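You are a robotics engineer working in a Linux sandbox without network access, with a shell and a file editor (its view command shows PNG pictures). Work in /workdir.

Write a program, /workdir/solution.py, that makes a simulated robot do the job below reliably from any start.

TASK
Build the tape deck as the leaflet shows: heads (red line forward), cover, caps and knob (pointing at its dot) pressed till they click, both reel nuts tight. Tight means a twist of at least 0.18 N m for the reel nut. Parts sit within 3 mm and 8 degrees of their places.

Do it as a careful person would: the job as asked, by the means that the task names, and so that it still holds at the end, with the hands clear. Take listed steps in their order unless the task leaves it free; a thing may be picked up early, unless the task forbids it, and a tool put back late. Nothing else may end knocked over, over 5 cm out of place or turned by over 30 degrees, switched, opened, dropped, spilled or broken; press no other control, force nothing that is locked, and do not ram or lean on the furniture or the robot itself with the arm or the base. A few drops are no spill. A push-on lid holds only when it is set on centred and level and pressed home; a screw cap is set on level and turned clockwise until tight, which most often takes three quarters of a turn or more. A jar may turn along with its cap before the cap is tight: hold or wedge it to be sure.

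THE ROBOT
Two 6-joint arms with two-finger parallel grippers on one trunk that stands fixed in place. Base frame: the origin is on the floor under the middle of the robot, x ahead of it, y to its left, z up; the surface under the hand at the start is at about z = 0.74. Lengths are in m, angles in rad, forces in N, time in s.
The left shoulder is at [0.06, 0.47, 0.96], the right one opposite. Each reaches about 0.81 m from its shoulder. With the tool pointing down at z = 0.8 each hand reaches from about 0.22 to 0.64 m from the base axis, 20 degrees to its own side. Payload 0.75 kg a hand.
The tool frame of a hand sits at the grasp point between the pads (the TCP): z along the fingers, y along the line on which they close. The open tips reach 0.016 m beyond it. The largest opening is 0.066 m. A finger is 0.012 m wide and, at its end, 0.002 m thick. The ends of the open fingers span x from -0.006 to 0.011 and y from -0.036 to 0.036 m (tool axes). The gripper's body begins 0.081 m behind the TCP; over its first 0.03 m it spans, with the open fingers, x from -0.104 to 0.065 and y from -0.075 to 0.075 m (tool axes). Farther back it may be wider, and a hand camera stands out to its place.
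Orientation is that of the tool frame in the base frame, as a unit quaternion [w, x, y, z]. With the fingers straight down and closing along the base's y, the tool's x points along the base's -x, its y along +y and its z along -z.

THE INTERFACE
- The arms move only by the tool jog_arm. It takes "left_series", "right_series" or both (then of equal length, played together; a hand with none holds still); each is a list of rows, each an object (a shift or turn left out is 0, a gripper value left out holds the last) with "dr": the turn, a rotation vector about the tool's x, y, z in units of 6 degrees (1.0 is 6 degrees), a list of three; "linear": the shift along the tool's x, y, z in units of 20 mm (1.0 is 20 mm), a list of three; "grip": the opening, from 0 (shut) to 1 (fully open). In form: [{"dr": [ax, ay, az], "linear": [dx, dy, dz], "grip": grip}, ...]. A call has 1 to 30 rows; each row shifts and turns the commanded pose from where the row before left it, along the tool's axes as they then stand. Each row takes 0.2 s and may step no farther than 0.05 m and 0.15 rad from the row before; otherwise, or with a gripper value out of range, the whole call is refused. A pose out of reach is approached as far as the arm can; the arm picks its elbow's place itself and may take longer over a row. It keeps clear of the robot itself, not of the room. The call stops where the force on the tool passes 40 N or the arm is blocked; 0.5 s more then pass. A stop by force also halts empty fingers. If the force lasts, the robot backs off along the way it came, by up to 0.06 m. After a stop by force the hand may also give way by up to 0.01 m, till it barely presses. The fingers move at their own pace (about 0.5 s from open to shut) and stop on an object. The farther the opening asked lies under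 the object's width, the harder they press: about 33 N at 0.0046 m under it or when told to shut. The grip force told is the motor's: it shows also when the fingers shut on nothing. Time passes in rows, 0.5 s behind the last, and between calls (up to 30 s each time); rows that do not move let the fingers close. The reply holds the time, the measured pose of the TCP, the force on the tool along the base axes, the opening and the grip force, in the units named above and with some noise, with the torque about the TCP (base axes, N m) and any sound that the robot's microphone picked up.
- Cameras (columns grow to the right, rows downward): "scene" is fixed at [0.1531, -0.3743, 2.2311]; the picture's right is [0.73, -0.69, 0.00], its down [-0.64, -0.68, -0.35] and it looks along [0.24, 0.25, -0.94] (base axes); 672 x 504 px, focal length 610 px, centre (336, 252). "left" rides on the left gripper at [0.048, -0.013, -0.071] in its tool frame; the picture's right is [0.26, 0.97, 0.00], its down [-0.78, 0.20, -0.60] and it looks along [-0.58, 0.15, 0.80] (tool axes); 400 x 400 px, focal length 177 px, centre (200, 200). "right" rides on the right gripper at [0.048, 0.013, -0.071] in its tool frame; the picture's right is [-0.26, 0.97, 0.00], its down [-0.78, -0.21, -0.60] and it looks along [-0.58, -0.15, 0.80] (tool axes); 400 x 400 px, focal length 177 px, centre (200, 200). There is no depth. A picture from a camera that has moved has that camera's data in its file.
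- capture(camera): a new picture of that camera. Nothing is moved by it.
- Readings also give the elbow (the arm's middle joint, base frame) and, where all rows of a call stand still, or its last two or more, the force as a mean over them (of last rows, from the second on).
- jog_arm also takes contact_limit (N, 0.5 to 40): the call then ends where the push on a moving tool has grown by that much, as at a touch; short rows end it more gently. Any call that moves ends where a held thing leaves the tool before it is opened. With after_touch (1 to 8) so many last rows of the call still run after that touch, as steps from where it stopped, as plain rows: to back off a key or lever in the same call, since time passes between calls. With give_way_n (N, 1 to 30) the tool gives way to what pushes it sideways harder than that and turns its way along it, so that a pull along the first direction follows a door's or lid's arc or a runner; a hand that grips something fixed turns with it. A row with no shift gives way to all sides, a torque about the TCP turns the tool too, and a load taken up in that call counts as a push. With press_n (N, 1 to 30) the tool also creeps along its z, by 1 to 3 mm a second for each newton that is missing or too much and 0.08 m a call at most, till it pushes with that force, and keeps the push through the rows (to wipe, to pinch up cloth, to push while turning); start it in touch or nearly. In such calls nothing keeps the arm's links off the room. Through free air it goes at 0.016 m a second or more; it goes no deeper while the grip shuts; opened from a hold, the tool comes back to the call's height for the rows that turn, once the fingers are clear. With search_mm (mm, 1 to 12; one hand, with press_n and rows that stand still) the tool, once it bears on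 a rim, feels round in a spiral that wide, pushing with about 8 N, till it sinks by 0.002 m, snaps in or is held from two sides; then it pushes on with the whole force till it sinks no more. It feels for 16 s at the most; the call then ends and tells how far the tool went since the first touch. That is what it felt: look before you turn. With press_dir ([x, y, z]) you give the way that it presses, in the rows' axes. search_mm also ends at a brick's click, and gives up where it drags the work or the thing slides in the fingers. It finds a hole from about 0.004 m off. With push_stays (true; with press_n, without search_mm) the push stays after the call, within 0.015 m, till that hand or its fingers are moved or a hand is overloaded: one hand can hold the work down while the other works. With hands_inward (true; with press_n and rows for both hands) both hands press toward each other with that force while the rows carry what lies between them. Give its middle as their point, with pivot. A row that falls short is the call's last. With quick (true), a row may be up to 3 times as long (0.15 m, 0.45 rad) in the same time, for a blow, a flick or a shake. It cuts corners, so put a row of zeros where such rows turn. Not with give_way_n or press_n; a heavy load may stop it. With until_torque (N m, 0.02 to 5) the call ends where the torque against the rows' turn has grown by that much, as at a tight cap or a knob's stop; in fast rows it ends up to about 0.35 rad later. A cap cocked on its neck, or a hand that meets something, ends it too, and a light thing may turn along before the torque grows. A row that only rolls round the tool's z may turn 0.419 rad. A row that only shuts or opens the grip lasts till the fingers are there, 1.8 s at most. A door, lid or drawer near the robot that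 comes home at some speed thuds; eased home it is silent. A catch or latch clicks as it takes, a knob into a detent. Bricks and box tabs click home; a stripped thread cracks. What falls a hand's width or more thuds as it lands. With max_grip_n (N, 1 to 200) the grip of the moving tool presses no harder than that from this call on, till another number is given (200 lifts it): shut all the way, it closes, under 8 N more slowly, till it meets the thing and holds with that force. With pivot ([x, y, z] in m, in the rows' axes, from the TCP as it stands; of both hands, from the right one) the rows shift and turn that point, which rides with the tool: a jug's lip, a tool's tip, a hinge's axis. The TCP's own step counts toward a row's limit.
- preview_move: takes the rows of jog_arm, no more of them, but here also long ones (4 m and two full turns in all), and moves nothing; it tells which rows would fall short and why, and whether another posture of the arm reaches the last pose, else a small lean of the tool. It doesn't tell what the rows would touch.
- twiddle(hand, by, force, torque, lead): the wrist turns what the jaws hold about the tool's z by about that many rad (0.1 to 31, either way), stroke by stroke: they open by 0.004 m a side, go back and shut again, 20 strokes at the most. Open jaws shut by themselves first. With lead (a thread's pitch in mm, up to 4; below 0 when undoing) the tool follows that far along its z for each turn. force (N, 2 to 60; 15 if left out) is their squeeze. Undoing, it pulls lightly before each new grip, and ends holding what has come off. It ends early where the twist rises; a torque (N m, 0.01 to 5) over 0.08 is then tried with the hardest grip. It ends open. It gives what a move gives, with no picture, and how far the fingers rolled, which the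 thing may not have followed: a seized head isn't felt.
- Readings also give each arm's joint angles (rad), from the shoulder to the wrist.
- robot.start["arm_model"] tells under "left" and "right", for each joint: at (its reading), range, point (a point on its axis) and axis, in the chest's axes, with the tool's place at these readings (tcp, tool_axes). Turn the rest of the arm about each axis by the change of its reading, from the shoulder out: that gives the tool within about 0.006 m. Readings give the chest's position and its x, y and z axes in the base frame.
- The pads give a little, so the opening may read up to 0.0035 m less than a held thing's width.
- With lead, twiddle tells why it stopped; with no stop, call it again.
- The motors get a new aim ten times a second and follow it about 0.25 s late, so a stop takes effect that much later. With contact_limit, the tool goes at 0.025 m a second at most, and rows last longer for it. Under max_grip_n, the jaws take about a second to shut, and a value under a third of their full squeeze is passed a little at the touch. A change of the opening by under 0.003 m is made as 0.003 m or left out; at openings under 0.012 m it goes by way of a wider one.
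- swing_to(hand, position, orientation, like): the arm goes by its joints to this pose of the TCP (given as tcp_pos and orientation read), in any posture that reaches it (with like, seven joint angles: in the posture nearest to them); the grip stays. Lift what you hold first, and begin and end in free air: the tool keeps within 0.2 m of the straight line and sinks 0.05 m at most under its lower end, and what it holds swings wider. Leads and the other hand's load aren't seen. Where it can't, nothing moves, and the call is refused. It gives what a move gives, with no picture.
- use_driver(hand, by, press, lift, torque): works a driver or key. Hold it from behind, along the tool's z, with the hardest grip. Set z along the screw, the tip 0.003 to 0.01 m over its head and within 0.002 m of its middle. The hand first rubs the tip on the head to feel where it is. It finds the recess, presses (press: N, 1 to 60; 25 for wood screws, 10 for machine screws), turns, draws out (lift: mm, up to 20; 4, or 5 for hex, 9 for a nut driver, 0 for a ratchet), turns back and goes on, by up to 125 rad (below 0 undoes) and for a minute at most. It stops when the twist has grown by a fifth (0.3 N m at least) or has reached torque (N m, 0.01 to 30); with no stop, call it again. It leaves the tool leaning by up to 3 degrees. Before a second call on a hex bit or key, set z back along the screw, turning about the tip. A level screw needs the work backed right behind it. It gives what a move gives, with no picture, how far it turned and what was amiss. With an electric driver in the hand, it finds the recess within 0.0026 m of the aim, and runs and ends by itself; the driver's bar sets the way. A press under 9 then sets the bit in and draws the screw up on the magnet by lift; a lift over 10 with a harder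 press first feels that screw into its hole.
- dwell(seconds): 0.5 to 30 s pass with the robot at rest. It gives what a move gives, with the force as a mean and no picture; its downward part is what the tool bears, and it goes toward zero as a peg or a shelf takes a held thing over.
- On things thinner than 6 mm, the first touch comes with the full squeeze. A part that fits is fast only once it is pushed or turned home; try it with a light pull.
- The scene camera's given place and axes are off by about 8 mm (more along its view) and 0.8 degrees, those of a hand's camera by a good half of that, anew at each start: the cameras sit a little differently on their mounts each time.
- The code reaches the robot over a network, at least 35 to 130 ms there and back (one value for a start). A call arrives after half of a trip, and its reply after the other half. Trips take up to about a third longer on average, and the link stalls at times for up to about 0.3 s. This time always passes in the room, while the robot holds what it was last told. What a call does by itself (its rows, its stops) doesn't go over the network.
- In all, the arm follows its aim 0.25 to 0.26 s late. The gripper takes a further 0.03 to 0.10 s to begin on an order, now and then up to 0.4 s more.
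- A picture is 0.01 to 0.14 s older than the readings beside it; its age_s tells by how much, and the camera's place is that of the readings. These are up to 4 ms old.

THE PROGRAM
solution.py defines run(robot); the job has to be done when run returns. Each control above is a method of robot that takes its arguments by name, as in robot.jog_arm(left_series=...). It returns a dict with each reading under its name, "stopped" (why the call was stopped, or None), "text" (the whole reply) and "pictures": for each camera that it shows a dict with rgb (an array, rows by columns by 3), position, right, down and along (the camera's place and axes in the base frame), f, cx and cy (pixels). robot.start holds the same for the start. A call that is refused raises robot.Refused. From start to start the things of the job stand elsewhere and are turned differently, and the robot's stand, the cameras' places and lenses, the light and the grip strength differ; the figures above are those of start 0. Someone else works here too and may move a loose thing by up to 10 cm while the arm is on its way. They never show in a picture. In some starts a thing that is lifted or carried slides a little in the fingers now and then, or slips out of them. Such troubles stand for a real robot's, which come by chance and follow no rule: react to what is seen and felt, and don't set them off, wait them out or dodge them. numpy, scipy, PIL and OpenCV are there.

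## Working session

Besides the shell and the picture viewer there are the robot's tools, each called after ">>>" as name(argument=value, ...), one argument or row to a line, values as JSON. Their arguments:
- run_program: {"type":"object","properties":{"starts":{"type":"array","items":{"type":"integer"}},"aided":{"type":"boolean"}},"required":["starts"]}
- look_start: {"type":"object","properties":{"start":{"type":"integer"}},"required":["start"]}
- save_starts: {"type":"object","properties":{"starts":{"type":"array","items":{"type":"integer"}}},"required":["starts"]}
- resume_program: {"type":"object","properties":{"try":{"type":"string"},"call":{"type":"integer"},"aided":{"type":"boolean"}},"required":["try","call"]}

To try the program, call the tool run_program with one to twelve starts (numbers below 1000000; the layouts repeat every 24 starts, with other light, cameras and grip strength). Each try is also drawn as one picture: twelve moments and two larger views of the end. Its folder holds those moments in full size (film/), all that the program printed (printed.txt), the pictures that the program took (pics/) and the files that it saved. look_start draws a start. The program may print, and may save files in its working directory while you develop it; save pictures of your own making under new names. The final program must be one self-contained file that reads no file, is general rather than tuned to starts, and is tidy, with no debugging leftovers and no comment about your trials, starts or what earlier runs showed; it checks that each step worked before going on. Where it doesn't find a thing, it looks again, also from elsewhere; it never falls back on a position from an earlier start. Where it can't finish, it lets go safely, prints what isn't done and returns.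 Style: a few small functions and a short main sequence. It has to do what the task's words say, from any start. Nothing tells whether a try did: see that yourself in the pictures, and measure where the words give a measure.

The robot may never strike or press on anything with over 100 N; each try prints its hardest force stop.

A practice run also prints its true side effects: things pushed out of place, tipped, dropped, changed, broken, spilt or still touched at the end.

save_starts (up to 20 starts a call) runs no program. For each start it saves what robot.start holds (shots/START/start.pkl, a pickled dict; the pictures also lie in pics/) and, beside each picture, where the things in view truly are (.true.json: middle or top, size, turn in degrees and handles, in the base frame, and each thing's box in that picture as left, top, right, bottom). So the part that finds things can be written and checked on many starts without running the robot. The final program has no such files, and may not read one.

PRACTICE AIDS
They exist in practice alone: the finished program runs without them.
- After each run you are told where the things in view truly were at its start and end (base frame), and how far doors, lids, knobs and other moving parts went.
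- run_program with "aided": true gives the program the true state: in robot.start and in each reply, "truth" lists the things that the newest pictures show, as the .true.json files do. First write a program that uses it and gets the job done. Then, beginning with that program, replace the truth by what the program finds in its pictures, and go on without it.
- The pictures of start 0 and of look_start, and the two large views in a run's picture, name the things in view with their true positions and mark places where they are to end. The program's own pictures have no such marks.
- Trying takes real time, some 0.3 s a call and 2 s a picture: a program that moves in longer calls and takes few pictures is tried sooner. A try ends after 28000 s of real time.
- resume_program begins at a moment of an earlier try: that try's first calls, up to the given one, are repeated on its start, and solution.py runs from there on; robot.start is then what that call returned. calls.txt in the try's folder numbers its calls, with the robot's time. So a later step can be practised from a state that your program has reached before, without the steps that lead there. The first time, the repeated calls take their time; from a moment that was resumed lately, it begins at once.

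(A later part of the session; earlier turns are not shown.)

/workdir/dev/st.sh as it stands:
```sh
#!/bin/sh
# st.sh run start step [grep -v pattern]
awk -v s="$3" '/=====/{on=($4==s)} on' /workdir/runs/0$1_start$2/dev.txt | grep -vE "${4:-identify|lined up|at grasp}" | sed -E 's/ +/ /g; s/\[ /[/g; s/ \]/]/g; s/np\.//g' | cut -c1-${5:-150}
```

```bash
cd /workdir && dev/st.sh 32 75 8 'identify|lined up|orient|gauge' 190 | head -32; dev/st.sh 32 65 8 'identify|lined up|orient|gauge' 190 | head -32
```

```text
 38 84 ===== 8 guide roller
 45 98 inspected guide roller [172.91 -94.09 -67.5] -> guide roller [172.74 -94.5 -67.5] up [0. 0. 1.] score 1.22
 45 98 slide [-40. -40.] [0. 0. 0. 0. 0. 0.]
 56 122 at grasp, miss in tool [-2.09 -1.68 3.96 -1.37 -2.71 0.52]
 58 126 pulled [-0.98 -4.69 -5.04] [-0.6, 0.5, -2.8] stopped in row 9 (right hand): the force on the tool changed by as much as was asked; the commanded pose now lies on the row's line, as f
 64 132 deck 1.00 [0.22 0.39 0. 0. -0. 0.19]
 64 132 slide [-40. -40.] [0. 0. 0. 0. 0. 0.]
 73 146 at grasp, miss in tool [-0.53 1.44 1.25 3.93 -3.1 2.74]
 75 150 pulled [-1.65 -2.45 -0.76] [24.6, 20.5, -8.6] None
 76 153 pulled [-44.67 4.79 -2.06] [1.6, 0.7, -0.1] stopped in row 7 (right hand): the held thing left the tool; the commanded pose is now the measured one
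 82 159 deck 1.00 [0.5 0.14 0. 0. -0. 0.51]
 82 159 slide [-40. -40.] [0. 0. 0. 0. 0. 0.]
 92 174 at grasp, miss in tool [-3.08 -1.61 2.94 10.17 -3.58 3.64]
 94 178 pulled [-1.18 -4.35 -2.89] [0.0, 0.5, -2.2] stopped in row 10 (right hand): the force on the tool changed by as much as was asked; the commanded pose now lies on the row's line, as f
 100 185 deck 1.00 [-0.17 -0.04 -0. -0. 0. -0.57]
 100 185 slide [-40. -40.] [0. 0. 0. 0. 0. 0.]
 106 195 at grasp, miss in tool [0.42 1.3 0.1 -0.82 0.24 2.35]
 108 199 pulled [-0.98 -3.29 1.08] [1.4, 1.8, -3.2] stopped in row 10 (right hand): the force on the tool changed by as much as was asked; the commanded pose now lies on the row's line, as f
 114 206 deck 1.00 [-0.07 0.13 0. 0. -0. 0.17]
 114 206 slide [-40. -40.] [0. 0. 0. 0. 0. 0.]
 124 221 at grasp, miss in tool [-1.38 0.72 1.21 -1.99 0.35 2.72]
 126 225 pulled [-1.85 -5.84 -1.5] [25.4, 18.6, -8.2] None
 127 226 pulled [-41.15 3.31 -4.01] [1.0, 1.9, -0.8] stopped in row 4 (right hand): the held thing left the tool; the commanded pose is now the measured one
 133 232 deck 1.00 [0.1 0.35 -0. -0. 0. -0.]
 133 232 slide [-40. -40.] [0. 0. 0. 0. 0. 0.]
 142 246 at grasp, miss in tool [-0.57 -0.63 1.47 6.95 -0.97 2.52]
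 144 250 pulled [-1.05 -3.62 -0.76] [3.1, 1.9, -2.0] stopped in row 10 (right hand): the force on the tool changed by as much as was asked; the commanded pose now lies on the row's line, as 
 150 257 deck 1.00 [0.1 0.33 0. 0. -0. 0.41]
 150 257 slide [-40. -40.] [0. 0. 0. 0. 0. 0.]
 159 271 at grasp, miss in tool [-0.93 -0.43 0.99 0.5 1.84 -1.63]
 161 275 pulled [-1.95 -6.27 -0.54] [25.4, 18.3, -7.9] None
 162 276 pulled [-39.05 3.03 -3.28] [-1.0, -0.1, 0.3] stopped in row 4 (right hand): the held thing left the tool; the commanded pose is now the measured one
 128 267 ===== 8 guide roller
 134 276 inspected guide roller [166. -36.24 -67.5] -> guide roller [166.03 -36.41 -67.5] up [0. 0. 1.] score 1.27
 134 276 slide [-40. -40.] [0. 0. 0. 0. 0. 0.]
 142 296 at grasp, miss in tool [0.28 -1.1 -0.96 -2.92 1.88 -7.07]
 144 300 pulled [-1.48 7.42 2.93] [26.8, -16.5, 0.4] None
 145 302 pulled [-40.84 -4.51 -5.6] [-3.4, 2.0, -0.5] stopped in row 5 (left hand): the held thing left the tool; the commanded pose is now the measured one
 151 313 deck 1.00 [-0.04 0.06 -0. -0. 0. -2.07]
 151 313 slide [-40. -40.] [0. 0. 0. 0. 0. 0.]
 162 334 at grasp, miss in tool [-3.15 -1.83 0.43 7.7 -5.44 -0.5]
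 164 337 pulled [-1.77 9.56 -0.1] [21.5, -12.9, -6.5] None
 165 339 pulled [-36.01 -4.87 -6.17] [-1.9, 0.1, 0.0] stopped in row 3 (left hand): the held thing left the tool; the commanded pose is now the measured one
 171 350 deck 1.00 [0.31 0.18 -0. -0. 0. -1.9]
 171 350 slide [-40. -40.] [0. 0. 0. 0. 0. 0.]
 180 367 at grasp, miss in tool [0.6 -1.21 -1.41 5.74 1.03 -2.18]
 182 371 pulled [-1.92 4.84 1.94] [-0.3, 0.4, -3.6] stopped in row 10 (left hand): the force on the tool changed by as much as was asked; the commanded pose now lies on the row's line, as fa
 188 382 deck 1.00 [0.59 -0.56 -0. -0. 0.01 -5.86]
 188 382 slide [-40. -40.] [0. 0. 0. 0. 0. 0.]
 197 400 at grasp, miss in tool [1.06 0.3 -0.4 -3.35 1.85 -2.23]
 199 403 pulled [-1.67 1.67 -0.04] [0.9, -1.3, -2.8] stopped in row 8 (left hand): the force on the tool changed by as much as was asked; the commanded pose now lies on the row's line, as fa
 205 414 deck 1.00 [0.89 -0.99 -0. -0. 0.01 -6.2]
 205 414 slide [-38.61 -39.6] [0.89 -0.99 -0. -0. 0.01 -6.2]
 213 426 at grasp, miss in tool [-1.61 -1.1 2.17 7.9 -3.98 3.95]
 215 430 pulled [-0.98 -2.45 -2.46] [0.5, -0.1, -2.7] stopped in row 9 (right hand): the force on the tool changed by as much as was asked; the commanded pose now lies on the row's line, as 
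 221 436 deck 1.00 [0.5 0.72 0. 0. -0. 2.98]
 221 436 slide [-38.61 -39.6] [0.89 -0.99 -0. -0. 0.01 -6.2]
 227 445 at grasp, miss in tool [0.57 0.11 -1.09 -4.07 -0.52 5.]
 229 449 pulled [-1.53 -0.93 1.92] [0.7, 0.6, -3.7] stopped in row 9 (right hand): the force on the tool changed by as much as was asked; the commanded pose now lies on the row's line, as fa
 235 455 deck 1.00 [0.36 0.72 0. 0. -0. 4.52]
 235 455 slide [-38.61 -39.6] [0.89 -0.99 -0. -0. 0.01 -6.2]
 243 468 at grasp, miss in tool [0.06 -0.48 -0.3 4.64 0.95 0.1]
 245 472 pulled [-1.38 -1.16 0.01] [1.7, 1.5, -4.7] stopped in row 10 (right hand): the force on the tool changed by as much as was asked; the commanded pose now lies on the row's line, as f
 251 478 deck 1.00 [0.19 0.94 0. 0. -0. 3.49]
```

```bash
cd /workdir && ls && wc -l src/*.py && cat src/j_job.py
```

```text
__pycache__
build.sh
dev
pics
runs
shots
solution.py
src
src_v10
src_v6
src_v7
src_v8
src_v9
start0
   128 src/a_base.py
    89 src/b_room.py
   221 src/c_arm.py
   156 src/d_calib.py
   137 src/e_kinds.py
   167 src/f_vision.py
   243 src/g_scene.py
   321 src/h_plan.py
    30 src/i_steps.py
   592 src/j_job.py
  2084 total


# ---------------------------------------------------------------- keeping track of the parts

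SURVEY = [(.15, .1, .33), (-.19, .06, .28), (-.14, .28, .27), (-.12, .48, .27), (.02, .38, .27), (.16, .46, .27), (.14, .26, .27)]


def slanted(azimuth, slope=.8):
    return np.array([slope * np.cos(azimuth), slope * np.sin(azimuth), -1])


class Bench:
    """The two arms and all that is known about the things before them."""

    def __init__(self, robot):
        """The pose self.home is where the deck stood at first."""
        self.parts, self.mirages, self.heard, self.home = [], [], [], np.eye(4)
        self.arms = Arm(robot, 'left', self.heard), Arm(robot, 'right', self.heard)

    def room(self, without=None, more=()):
        return room_of([p for p in self.parts if p is not without], more, TABLE_EDGE + self.home[0, 3])

    def other(self, arm):
        return self.arms[arm is self.arms[0]]

    def use(self, arm, room):
        """Opens this arm's hand and gets the other arm out of its way."""
        self.other(arm).park(room)
        arm.grip(OPEN)

    def nearest_arm(self, spot):
        return min(self.arms, key=lambda arm: norm(arm.cal[:3] - spot))

    def look(self, views, room, arm=None):
        """Pictures for those of the views (target, distance, direction) that an arm can get."""
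        pictures = []
        for target, distance, direction in views:
            looker = arm or self.nearest_arm(target)
            self.use(looker, room)
            try:
                looker.travel(looker.aim_camera(target, distance, room, direction), room)
                pictures.append(looker.snap())
            except Trouble as trouble:
                print(f'One view is left out: {trouble}.')
        if not pictures:
            raise Trouble('no view of that place')
        return pictures

    def survey(self):
        """Calibrates both arms at the deck and finds the things around it."""
        (left, right), room = self.arms, Room(DECK + UNSEEN)
        of_deck, of_table = [], []
        for arm in (right, left):
            self.use(arm, room)
            of_deck += learn_arm(arm, room)
            if arm is right:
                left.guess_deck(right.shoulder - right.cal[:3])
            of_table += self.look([(np.array([x, -y * arm.side, TABLE]), far, -EZ) for x, y, far in SURVEY], room, arm)
        self.parts.append(find_leaflet(of_deck + of_table))
        take_stock(of_table, self.parts)
        for kind in missing(self.parts, LARGE):
            self.seek(kind)

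    def follow_deck(self):
        """Moves the frame along with the deck; returns whether that had been shifted."""
        picture, = self.look([(np.zeros(3), .36, -EZ)], self.room())
        arm, before = picture.arm, picture.arm.cal
        for jump in (np.zeros(3), spot_deck(picture)):
            arm.cal = before - np.r_[jump, np.zeros(15)]
            doubt = np.diag(np.r_[.03, .03, 1e-6, 1e-6, 1e-6, .1, [1e-6] * 12] ** 2)
            fit = calibrate(arm, [picture], (arm.cal, doubt), (20, 16, 12, 8, 5, 3, 3))
            change, arm.cal = twist(arm.cal[:6]) @ inv(twist(before[:6])), before
            say('deck', '%.2f' % fit, untwist(change) * 1e3)
            if fit > .6:
                break
        if fit < .6 or abs(place(change, PLATE_CORNERS) - PLATE_CORNERS).max() < 1.8 * MM:
            return False
        for arm in self.arms:
            arm.cal = np.r_[untwist(change @ twist(arm.cal[:6])), arm.cal[6:]]
        for part in (p for p in self.parts if p.middle[2] < 0 or not over_deck(p.middle)):
            part.pose = change @ part.pose
        self.home = change @ self.home
        return True

    def close_views(self, spot, size, sides):
        """Views of a spot from so many sides, as seen from the nearest arm; None is from above."""
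        arm = self.nearest_arm(spot)
        outward = np.arctan2(*(spot - arm.cal[:3])[1::-1])
        return [(spot, .14 + .3 * size, -EZ if side is None else slanted(outward + side * arm.side)) for side in sides]

    def inspect(self, suspect):
        """Looks at a part from close by, puts the records right, and returns what truly lies there, if anything."""
        sides = (.9, -.9, 2.6, None) if suspect.kind.endswith(('head', 'cover')) else (.9, -.9, None)
        pictures = self.look(self.close_views(suspect.middle, suspect.shape.scale, sides), self.room())
        self.parts = [p for p in self.parts if p is not suspect]
        part = identify(suspect.kind, pictures, suspect.middle, self.parts)
        say('inspected', suspect.kind, suspect.middle * 1e3, '->', part.kind, part.middle * 1e3, 'up', part.pose[2, :3], 'score %.2f' % part.score)
        note(inspected=part.kind, pose=part.pose, score=part.score, views=[p.n for p in pictures])
        if part.score < SURE * (.75 if part.kind == 'spacer' else 1) or any(p.fitted and p.kind == part.kind and p.overlaps(part) for p in self.parts):
            return None
        part.checked = True
        self.keep(part)
        return part

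    def keep(self, part):
        for new in [part, part.stand()] if part.on_stand() else [part]:
            self.parts = [p for p in self.parts if p.fitted or not p.overlaps(new)] + [new]

    def forget(self, part):
        self.parts = [p for p in self.parts if p is not part]
        self.mirages.append(part)

    def search_views(self, near):
        """Ever wider sets of views for seeking a part."""
        if near is not None:
            yield [(near, .24, direction) for direction in (slanted(1.2, .5), slanted(-1.2, .5), -EZ)]
        yield [(np.r_[reel.middle[:2], TABLE] - .045 * slanted(a, 1) * [1, 1, 0], .2, slanted(a, 1.2))
               for reel in self.parts if reel.on_stand() for a in (-1.8, -.6, .6, 1.8)] or [(np.zeros(3), .25, -EZ)]
        for azimuth in (.8, -.8, 2.4):
            yield [(np.array([x, side * y, TABLE]), .85 * far, slanted(side * azimuth, .5))
                   for side in (1, -1) for x, y, far in SURVEY + [(0, .05, .3), (.05, .6, .3)]]

    def seek(self, kind, near=None):
        """Looks again from other places and sides till no part of that kind is missing."""
        mirages = list(self.mirages)
        for effort, views in enumerate(self.search_views(near)):
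            if not missing(self.parts, [kind]):
                return
            known = [p for p in self.parts if effort < 3 or p.checked or p.kind not in SMALL]
            suspects = Overview(self.look(views, self.room()), known, True).sightings(kind, all_ways(kind))
            say('seek', kind, len(views), *['%s %.2f' % (np.int32(s.middle * 1e3), s.score) for s in suspects[:6]])
            for suspect in [s for s in suspects if not any(s.overlaps(m) for m in mirages)][:4]:
                if missing(self.parts, [kind]) and not self.inspect(suspect):
                    mirages.append(suspect)

    def find(self, kind, near):
        """A loose part of that kind, the one nearest to a point, as it lies now; None if none is to be found."""
        for _ in range(4):
            loose = [p for p in self.parts if p.kind == kind and not p.fitted]
            suspect = min(loose, key=lambda p: norm(p.middle - near), default=None)
            part = suspect and self.inspect(suspect)
            if part and part.kind == kind:
                return part
            self.seek(kind, suspect and suspect.middle)
        return None

    def examine(self, part, step):
        """Whether the part is at a step's place; if so, its record tells how it sits there."""
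        shape, spot = part.shape, step.goal[:3, 3]
        if norm(part.middle[:2] - spot[:2]) > .02:
            return False
        starts = shift(z=np.linspace(-8 * MM * (step.kind == 'reel nut'), step.slide, 12)) @ step.goal
        if step.kind in REELS:
            starts = np.concatenate(starts[:, None] @ YAWS[:12])
        yaw = .15 if len(alike(step.kind, step.goal)) < len(YAWS) else 0
        for _ in range(2):
            pictures = self.look(self.close_views(spot, shape.scale, (.9, -.9)), self.room())
            pose, score = search(shape, pictures, starts, [MM, MM, 2 * MM, 0, 0, yaw])
            pose, aside = orient(step.kind, pose, pictures), norm(pose[:2, 3] - spot[:2])
            say('examined', step.kind, untwist(inv(step.goal) @ pose) * np.repeat([1e3, 1 / DEG], 3), 'score %.2f' % score)
            note(examined=step.kind, pose=pose, score=score, views=[p.n for p in pictures])
            if (score > LIKELY and aside < 2 * MM) or not self.follow_deck():
                break
        there = score > LIKELY / 2 and aside < 4 * MM
        if there:
            part.pose = pose
        return there


# ---------------------------------------------------------------- handling one part

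def approach(move, hull):
    """Brings the open fingers from hovering to either side of the part."""
    arm = move.arm
    arm.grip(move.opening)
    tip = place(move.tool(), [TIP_MIDDLE, 0, TIP])
    clear = move.tool(move.way * (((place(move.pose, hull) - tip) @ move.way).max() + 3 * MM))
    arm.line(clear)
    arm.settle(clear)
    for _ in range(3):
        arm.line(move.tool(), step=.005)
        if (arm.tool() - move.tool())[:3, 3] @ move.way < 1.5 * MM:
            break
    say('at grasp, miss in tool', untwist(inv(move.tool()) @ arm.tool()) * 1e3)


def withdraw(move):
    move.arm.grip(move.opening)
    move.arm.line(frame(p=HOVER * move.way) @ move.arm.tool())


def gauge(part, move, trust=False):
    """Corrects the grasp by a picture of the part in the fingers; returns whether the part sat otherwise."""
    def cost(poses):
        return surprise(poses, expected, spread[:3] / 2, .08)
    picture, expected, spread = move.arm.snap().from_hand(), inv(move.grasp), np.array([3 * MM, .3 * MM, 3 * MM, 0, .15, 0])
    swung = frame(turn(EY, np.arange(20, 341, 20) * DEG)[:, :3, :3] @ expected[:3, :3], expected[:3, 3])
    seen, score = max((search(part.shape, [picture], starts, spread, 1000, cost=cost) for starts in (expected[None], swung)),
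                      key=lambda found: found[1] - cost(found[0][None])[0])
    seen = seen if part.kind == 'cover' else orient(part.kind, seen, [picture])
    slid = norm(seen[:3, 3] - expected[:3, 3]) > 3.5 * MM or angle_between(seen[:3, :3].T, expected[:3, :3].T).max() > 7 * DEG
    say('gauge %.2f' % score, 'was %.2f' % agreement(part.shape, expected[None], picture, 2)[0], 'shift', (seen - expected)[:3, 3] * 1e3, 'turn', untwist(seen @ inv(expected))[3:] / DEG, 'SLID' * int(slid), 'w %.1f' % (move.arm.width * 1e3))
    note(gauge=part.kind, inside=expected, seen=seen, score=score)
    if slid or trust:
        move.grasp = inv(seen)
    elif part.kind == 'knob':
        move.grasp = inv(frame(seen[:3, :3], expected[:3, 3]))
    move.arm.load = place(inv(move.grasp), part.shape.hull)
    return slid


def pick(bench, part, move):
    """Grasps and lifts the part; the move's grasp then tells how it is held."""
    arm, room = move.arm, bench.room()
    bench.use(arm, room)
    arm.travel(arm.nearest(move.tool(HOVER * move.way), move.q), room)
    spin = 0 if len(alike(part.kind, part.pose)) == len(YAWS) and abs(part.pose[2, 2]) > .99 else .03
    pose, score = search(part.shape, [arm.snap()], move.pose[None], [2 * MM, 2 * MM, 0, 0, 0, spin])
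    say('hover', part.kind, 'score %.2f' % score, 'moved', (pose - move.pose)[:3, 3] * 1e3)
    if score < min(LIKELY, .6 * part.score):
        raise Trouble('it is no longer where it was')
    part.pose = move.pose = pose
    approach(move, part.shape.hull)
    if part.kind == 'full reel' and not move.at_rim:
        arm.press(4, 4)
    arm.grip(0)
    say('gripped', '%.1f of %.1f' % (arm.width * 1e3, move.width * 1e3), 'miss in tool', untwist(inv(move.tool()) @ arm.tool()) * 1e3)
    inside, width = inv(move.grasp), move.width
    inside[[0, 2], 3] = place(inv(arm.tool()), part.middle)[[0, 2]]
    if move.at_rim:
        holds = rim_holds()
        inside, width = inv(holds.frames[np.argmax(holds.frames[:, 2, 1] * move.grasp[2, 1])]), holds.widths[0]
    if not width - 5.5 * MM < arm.width < move.width + 4 * MM:
        withdraw(move)
        raise Trouble('the fingers did not close on it properly')
    move.grasp, move.width = inv(inside), width
    arm.opening, arm.load = width, place(inside, part.shape.hull)


def height_over(move):
    """How far the held part is above the move's place."""
    return (move.arm.tool() @ inv(move.grasp) - move.pose)[2, 3]


def line_up(part, move, height, aside=np.zeros(3)):
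    """Holds the part steady at that height over the move's place."""
    goal = move.tool(height * EZ + aside)
    move.arm.line(goal)
    ok = move.arm.settle(goal, point=place(inv(move.tool()), move.pose[:3, 3] - EZ * part.shape.size[2] / 2))
    say('lined up', ok, (move.arm.tool() @ inv(move.grasp) - move.pose)[:3, 3] * 1e3)


def set_down(part, move):
    line_up(part, move, 4 * MM)
    move.arm.line(move.tool(-1.5 * MM * EZ), step=.005)
    say('set down', (move.arm.tool() @ inv(move.grasp) - move.pose)[:3, 3] * 1e3)
    part.pose = move.pose
    withdraw(move)


def leave(part, move, step):
    part.pose = step.goal
    withdraw(move)


def insert(part, move, step):
    """Feels the part into its place, pushes it home and lets go."""
    arm, release = move.arm, move.pose[2, 3] - step.goal[2, 3]
    move.pose[2, 3] = step.goal[2, 3]
    for reach in (4, 7, 10):
        line_up(part, move, step.slide + 5 * MM)
        arm.press(10 if step.clicks else 4, search_mm=reach)
        say('searched', arm.clicked, (arm.tool() @ inv(move.grasp) - move.pose)[:3, 3] * 1e3, arm.reply['stopped'] and 'sank')
        if not arm.clicked and height_over(move) < step.slide - 3 * MM:
            if step.clicks:
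                arm.bear_down(28)
            elif height_over(move) > release + 2 * MM:
                arm.press(4, 12)
            say('pressed', arm.clicked, (arm.tool() @ inv(move.grasp) - move.pose)[:3, 3] * 1e3, arm.reply[arm.name + '_force'])
        if arm.clicked or height_over(move) < max(step.slide - 4 * MM, 4.5 * MM):
            return leave(part, move, step)
        arm.rise(.02)
        gauge(part, move, trust=True)
    raise Trouble('it does not go in')


PECKS = np.r_[[[0, 0, 0]], circle(1.5, 5), circle(3, 8)] * MM


def thread_on(nut, move, step):
    """Sets the nut on the spindle's end, first well off centre, then round the middle till it sinks lower or is held fast."""
    arm, move.pose[2, 3], heights = move.arm, step.goal[2, 3], []
    for aside in np.r_[[7 * MM * unit(move.tool()[:3, 1] * [1, 1, 0])], PECKS]:
        line_up(nut, move, 7 * MM, aside)
        arm.press(5, 6)
        heights.append(height_over(move))
        say('pecked', aside * 1e3, (arm.tool() @ inv(move.grasp) - move.pose)[:3, 3] * 1e3, arm.reply[arm.name + '_force'])
        if heights[-1] < max(heights) - 1.3 * MM or arm.rise(9 * MM, contact_limit=10)['stopped']:
            return leave(nut, move, step)
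    raise Trouble('it does not take the thread')


def watch(bench, reel, move):
    """Where the other arm sees the lower mouth of the held reel's bore."""
    holder, watcher = move.arm, bench.other(move.arm)
    expected, room = holder.tool() @ inv(move.grasp), bench.room(reel, holder.outlines())
    outward, pictures = np.arctan2(*(expected[:3, 3] - watcher.cal[:3])[1::-1]), []
    watcher.grip(OPEN)
    for side in (1, -1):
        watcher.travel(watcher.aim_camera(expected[:3, 3], .2, room, slanted(outward + side, .5)), room)
        pictures.append(watcher.snap())
    pose, score = search(reel.shape, pictures, expected @ YAWS[:12], [4 * MM, 4 * MM, 4 * MM, .1, .1, .1], 3000, 14)
    say('watched %.2f' % score, 'off expected', (pose - expected)[:3, 3] * 1e3, 'off goal', (pose - move.pose)[:3, 3] * 1e3, 'up', pose[:3, 2])
    note(watched=reel.kind, pose=pose, score=score, views=[p.n for p in pictures])
    if score < LIKELY:
        raise Trouble('it is not to be seen in the fingers')
    return place(pose, -6 * MM * EZ)


def slip_on(bench, reel, move, step):
    """Lowers the reel on to its spindle while the other arm watches, for it gives way too easily to be felt in."""
    arm, release = move.arm, move.pose[2, 3] - step.goal[2, 3]
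    move.pose[2, 3], move.opening = step.goal[2, 3], move.width + 2 * SPACE[1]
    for attempt in range(6):
        line_up(reel, move, step.slide + 9 * MM)
        inside = inv(move.grasp)
        inside[:3, 3] = place(inv(arm.tool()), watch(bench, reel, move)) + 6 * MM * inside[:3, 2]
        move.grasp = inv(inside)
        line_up(reel, move, step.slide + 3 * MM)
        arm.line(move.tool((step.slide - 3 * MM) * EZ), step=2 * MM)
        swirl = np.r_[circle(1 + .5 * attempt, 8), circle(2 + .5 * attempt, 8), [[0, 0, 0], [0, 0, -4]]] * MM
        arm.follow([arm.nearest(move.tool(offset + (step.slide - 3 * MM) * EZ)) for offset in swirl])
        mouth = watch(bench, reel, move) + 6 * MM * EZ - step.goal[:3, 3]
        if norm(mouth[:2]) < 2.5 * MM and mouth[2] < step.slide - 2.5 * MM:
            bench.other(arm).park(bench.room(reel, arm.outlines()))
            arm.line(move.tool(release * EZ), step=3 * MM)
            reel.pose = step.goal
            return withdraw(move)
    raise Trouble('it does not go on')


def deliver(bench, part, plan, move, step, finish=True):
    """Carries the held part to its goal or to a stop on the way."""
    arm = move.arm
    for _ in range(3):
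        move, final = plan.next_move(move, finish)
        say('next', final, move.pose[:3, 3] * 1e3, 'up', move.pose[2, :3], 'tool z', move.tool()[:3, 2], 'cost %.1f' % move.cost)
        arm.travel(arm.nearest(move.tool(HOVER * EZ), move.q), plan.room)
        if move.at_rim or not gauge(part, move):
            break
    if move.at_rim:
        slip_on(bench, part, move, step)
    elif not final:
        set_down(part, move)
    elif part.kind == 'reel nut':
        thread_on(part, move, step)
    else:
        insert(part, move, step)


def let_go(arm, room):
    """Lowers what the hand still holds till it is borne and leaves it there; backs a low hand out of harm's way."""
    with suppress(Trouble):
        if arm.load is not None:
            arm.rise(-max(room.clearance(arm.tool(), arm.opening, arm.load), 0), contact_limit=10)
    with suppress(Trouble):
        arm.grip(max(arm.opening, arm.width + 2 * SPACE[1]))
    for retreat in (arm.tool() @ shift(z=-HOVER), shift(z=HOVER) @ arm.tool()):
        with suppress(Trouble):
            if room.clearance(arm.tool(), arm.opening) < .015:
                arm.line(retreat)


def touch(bench, move):
    """Sets the shut fingertips down as the move has them."""
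    arm, room, clear = move.arm, bench.room(), move.tool(3 * MM * move.way)
    bench.use(arm, room)
    arm.travel(arm.nearest(move.tool(HOVER * move.way), move.q), room)
    arm.grip(0)
    arm.line(clear)
    arm.settle(clear, 1.5 * MM)
    arm.press(3, 5)


def drag(bench, part, plan):
    """Draws a part that cannot be grasped into the open, bit by bit, while the shut fingertips stay on its top."""
    move, offset = best_drag(plan)
    say('drag', move.arm.name, 'tool z', move.tool()[:3, 2], 'x', move.tool()[:3, 0], 'at', (move.pose[:3, 3] - part.middle) * 1e3, 'by', offset * 1e3, 'cost %.1f' % move.cost)
    touch(bench, move)
    arm, start, way, gone = move.arm, move.arm.tool(), unit(offset), np.zeros(3)
    for _ in range(12):
        ahead = frame(p=way * min(gone @ way + .028, norm(offset) + .012)) @ start
        arm.line(ahead, step=.004, press_n=5, press_dir=(-start[2, :3]).tolist())
        gone = place(arm.tool(), TIP * EZ) - place(start, TIP * EZ)
        say('dragged', gone * 1e3, arm.reply[arm.name + '_force'], arm.reply[arm.name + '_ft_torque'])
        if gone @ way > norm(offset) - 5 * MM or gone[2] < -5 * MM:
            break
    arm.ease_off()
    arm.line(frame(p=HOVER * move.way) @ arm.tool())
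    part.pose = shift(*gone[:2]) @ part.pose
    bench.follow_deck()


def slide_deck(bench, forward):
    """Slides the deck by its spindles, turn and turn about, till it stands that far in front of its first place."""
    spindles = np.c_[SPINDLES, [27, 27]] * MM
    for _ in range(9):
        behind = (place(bench.home @ shift(-forward), spindles) - spindles)[:, 0]
        lagging = abs(behind).argmax()
        say('slide', behind * 1e3, untwist(bench.home) * 1e3)
        if abs(behind[lagging]) < 6 * MM:
            return
        spindle, distance = Part('spindle', frame(p=spindles[lagging])), np.clip(.85 * behind[lagging], -.025, .025)
        move = pulling_move(bench.arms, spindle, bench.room())
        take_hold(bench, spindle, move)
        arm, way = move.arm, np.sign(distance) * EX
        arm.grip(0)
        for _ in range(5):
            stopped = arm.line(move.tool(distance * EX), step=3 * MM, contact_limit=35)['stopped']
            say('pulled', (arm.tool() - move.tool())[:3, 3] * 1e3, arm.reply[arm.name + '_force'], stopped)
            if stopped or (move.tool(distance * EX) - arm.tool())[:3, 3] @ way < 3 * MM:
                break
        arm.ease_off(way)
        withdraw(move)
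        bench.follow_deck()


def make_room(bench, part, plan):
    """Frees a part that cannot be grasped: the deck is drawn away from one close behind it, any other is drawn out."""
    in_line = [p for p in bench.parts if abs(p.middle[1]) < PLATE[1] + .03 and p.middle[2] < 0]
    leeway = -PLATE[0] - bench.room().edge - .01 - max([.01] + [p.shape.size[0] for p in in_line if p.middle[0] < 0])
    if part in in_line and part.middle[0] > PLATE[0] and leeway > .015:
        slide_deck(bench, bench.home[0, 3] + min(leeway, .04))
    else:
        drag(bench, part, plan)


def carry(bench, part, step, whim):
    """Takes the part one grasp further towards its goal."""
    plan = Plan(bench.arms, part, step, bench.room(part), whim)
    move = plan.first_move()
    arm = move.arm
    bench.heard.clear()
    if np.isinf(move.cost):
        return make_room(bench, part, plan)
    say('move', arm.name, 'tool z', move.tool()[:3, 2], 'x', move.tool()[:3, 0], 'way', move.way, 'cost %.1f' % move.cost)
    pick(bench, part, move)
    try:
        arm.line(frame(p=HOVER * (EZ if move.at_rim else move.way)) @ arm.tool())
        if not move.at_rim:
            gauge(part, move)
        deliver(bench, part, plan, move, step)
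    except Trouble:
        if arm.load is not None and not move.at_rim:
            with suppress(Trouble):
                arm.rise(.02)
                deliver(bench, part, plan, move, step, finish=False)
        spot = place(arm.tool() @ inv(move.grasp), [0, 0, 0])
        part.pose = shift(*spot[:2], floors(part.kind, spot, [])[-1]) @ rests(part.kind)[0]
        raise


def push_home(bench, part, step, whim):
    """Presses with the shut fingers on the part's top, beside the post if one stands out of it."""
    moves = touch_moves(bench.arms, part, bench.room(part), whim, [0 * EZ] if step.clicks else circle(.38 * part.shape.size[0], 8))
    move = min(moves, key=lambda move: move.cost + whim * RANDOM.random())
    touch(bench, move)
    move.arm.bear_down(30 if step.clicks else 8)
    say('pushed home', move.arm.clicked, (move.arm.tool() - move.tool())[:3, 3] * 1e3, move.arm.reply[move.arm.name + '_force'])
    move.arm.rise(HOVER)


def take_hold(bench, part, move):
    """Brings the open fingers to either side of a part that is to be turned."""
    bench.use(move.arm, bench.room())
    move.arm.travel(move.arm.nearest(move.tool(HOVER * EZ), move.q), bench.room())
    approach(move, part.shape.hull)


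def point_knob(bench, knob, step):
    """Turns the seated knob towards its dot."""
    angle = np.clip(untwist(step.goal @ inv(knob.pose))[5], -.5, .5)
    poses = knob.pose @ turn(EZ, np.linspace(0, angle, 8))
    move = turning_move(bench.arms, poses, bench.room(knob))
    take_hold(bench, knob, move)
    move.arm.grip(0)
    move.arm.follow([move.arm.nearest(pose @ move.grasp) for pose in poses[1:]])
    say('pointed', angle / DEG)
    withdraw(move)


def tighten(bench, nut):
    """Turns the nut clockwise, stroke by stroke; returns whether it has resisted twice running."""
    move, sweep = screw_stroke(bench.arms, shift(*nut.middle[:2], NUT_TIGHT + 6 * MM), bench.room(nut))
    arm, resisted = move.arm, 0
    move.opening += 6 * MM
    say('stroke', arm.name, 'sweep %.0f' % (sweep / DEG), 'tool z', move.tool()[:3, 2], 'cost %.1f' % move.cost)
    take_hold(bench, nut, move)
    path = [move.q]
    for angle in np.arange(4 * DEG, sweep, 4 * DEG):
        path.append(arm.nearest(move.pose @ turn(EZ, -angle) @ move.grasp, path[-1]))
    for _ in range(int(45 / sweep)):
        arm.grip(0)
        if arm.width < nut.shape.size[0] - 6 * MM:
            break
        start = arm.tool()
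        stopped = arm.follow(path[1:], until_torque=.3)['stopped']
        say('turned', untwist(arm.tool() @ inv(start))[3:] / DEG, 'tip', place(arm.tool(), [TIP_MIDDLE, 0, TIP]) * 1e3, 'w %.1f' % (arm.width * 1e3), arm.reply[arm.name + '_force'], arm.reply[arm.name + '_ft_torque'], stopped)
        arm.grip(move.opening)
        resisted = resisted + 1 if stopped else 0
        if resisted == 2:
            break
        arm.follow(path[np.argmin(abs(np.array(path) - arm.q).sum(1)):0:-2] + path[:1])
        if norm(arm.tool()[:3, 3] - move.tool()[:3, 3]) > 2.5 * MM:
            arm.line(move.tool())
    withdraw(move)
    return resisted == 2


# ---------------------------------------------------------------- the job

def recover(bench, thing, trouble):
    print(f'Trouble with the {thing}: {trouble}.')
    say('TROUBLE', trouble)
    for arm in bench.arms:
        let_go(arm, bench.room())
    with suppress(Trouble):
        bench.follow_deck()


def put_back(bench):
    """Slides the deck back if it has been drawn forward."""
    for _ in range(3):
        try:
            if bench.home[0, 3] > .015:
                slide_deck(bench, 0)
        except Trouble as trouble:
            recover(bench, 'deck', trouble)


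def do_step(bench, step):
    """Brings a part to the step's place, in as many grasps as it takes, and makes it sit right down, click or hold tight."""
    part, setbacks, pushes, tight = None, [], 0, step.kind != 'reel nut'
    for _ in range(20):
        try:
            if not (part and bench.examine(part, step)):
                part, pushes = bench.find(step.kind, part.middle if part else step.goal[:3, 3]), 0
                if not part:
                    raise Failure(f'no {step.kind} is to be found within reach')
                carry(bench, part, step, len(setbacks))
            elif (bench.arms[0].clicked if step.clicks else tight) and part.middle[2] < step.home + (2 + .5 * pushes) * MM:
                if step.kind != 'knob' or step.askew(part.pose) < 4 * DEG:
                    part.fitted = part.checked = True
                    return put_back(bench)
                point_knob(bench, part, step)
            elif pushes < 4 and step.askew(part.pose) < 6 * DEG:
                pushes += 1
                if step.kind == 'reel nut':
                    tight = tighten(bench, part)
                else:
                    push_home(bench, part, step, pushes - 1)
            elif step.kind == 'reel nut' or bench.arms[0].clicked:
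                break
            else:
                pushes = 0
                carry(bench, part, step, len(setbacks) + 1)
        except Trouble as trouble:
            recover(bench, step.kind, trouble)
            setbacks.append(type(trouble))
            if setbacks[-3:] == [Unreachable] * 3 and not pushes:
                bench.forget(part)
                part = None
    raise Failure(f'the {step.kind} does not go home')


def run(robot):
    bench, steps = Bench(robot), list(STEPS)
    try:
        bench.survey()
        while steps:
            do_step(bench, steps[0])
            print(f'The {steps.pop(0).kind} is fitted.')
    except (Failure, Trouble, robot.Refused) as trouble:
        print(f'Stopped: {trouble}. Not fitted: {", ".join(step.kind for step in steps)}.')
    for arm in bench.arms:
        with suppress(Trouble, robot.Refused):
            let_go(arm, bench.room())
    with suppress(robot.Refused):
        put_back(bench)
    for arm in bench.arms:
        with suppress(Trouble, robot.Refused):
            arm.park(bench.room())
```

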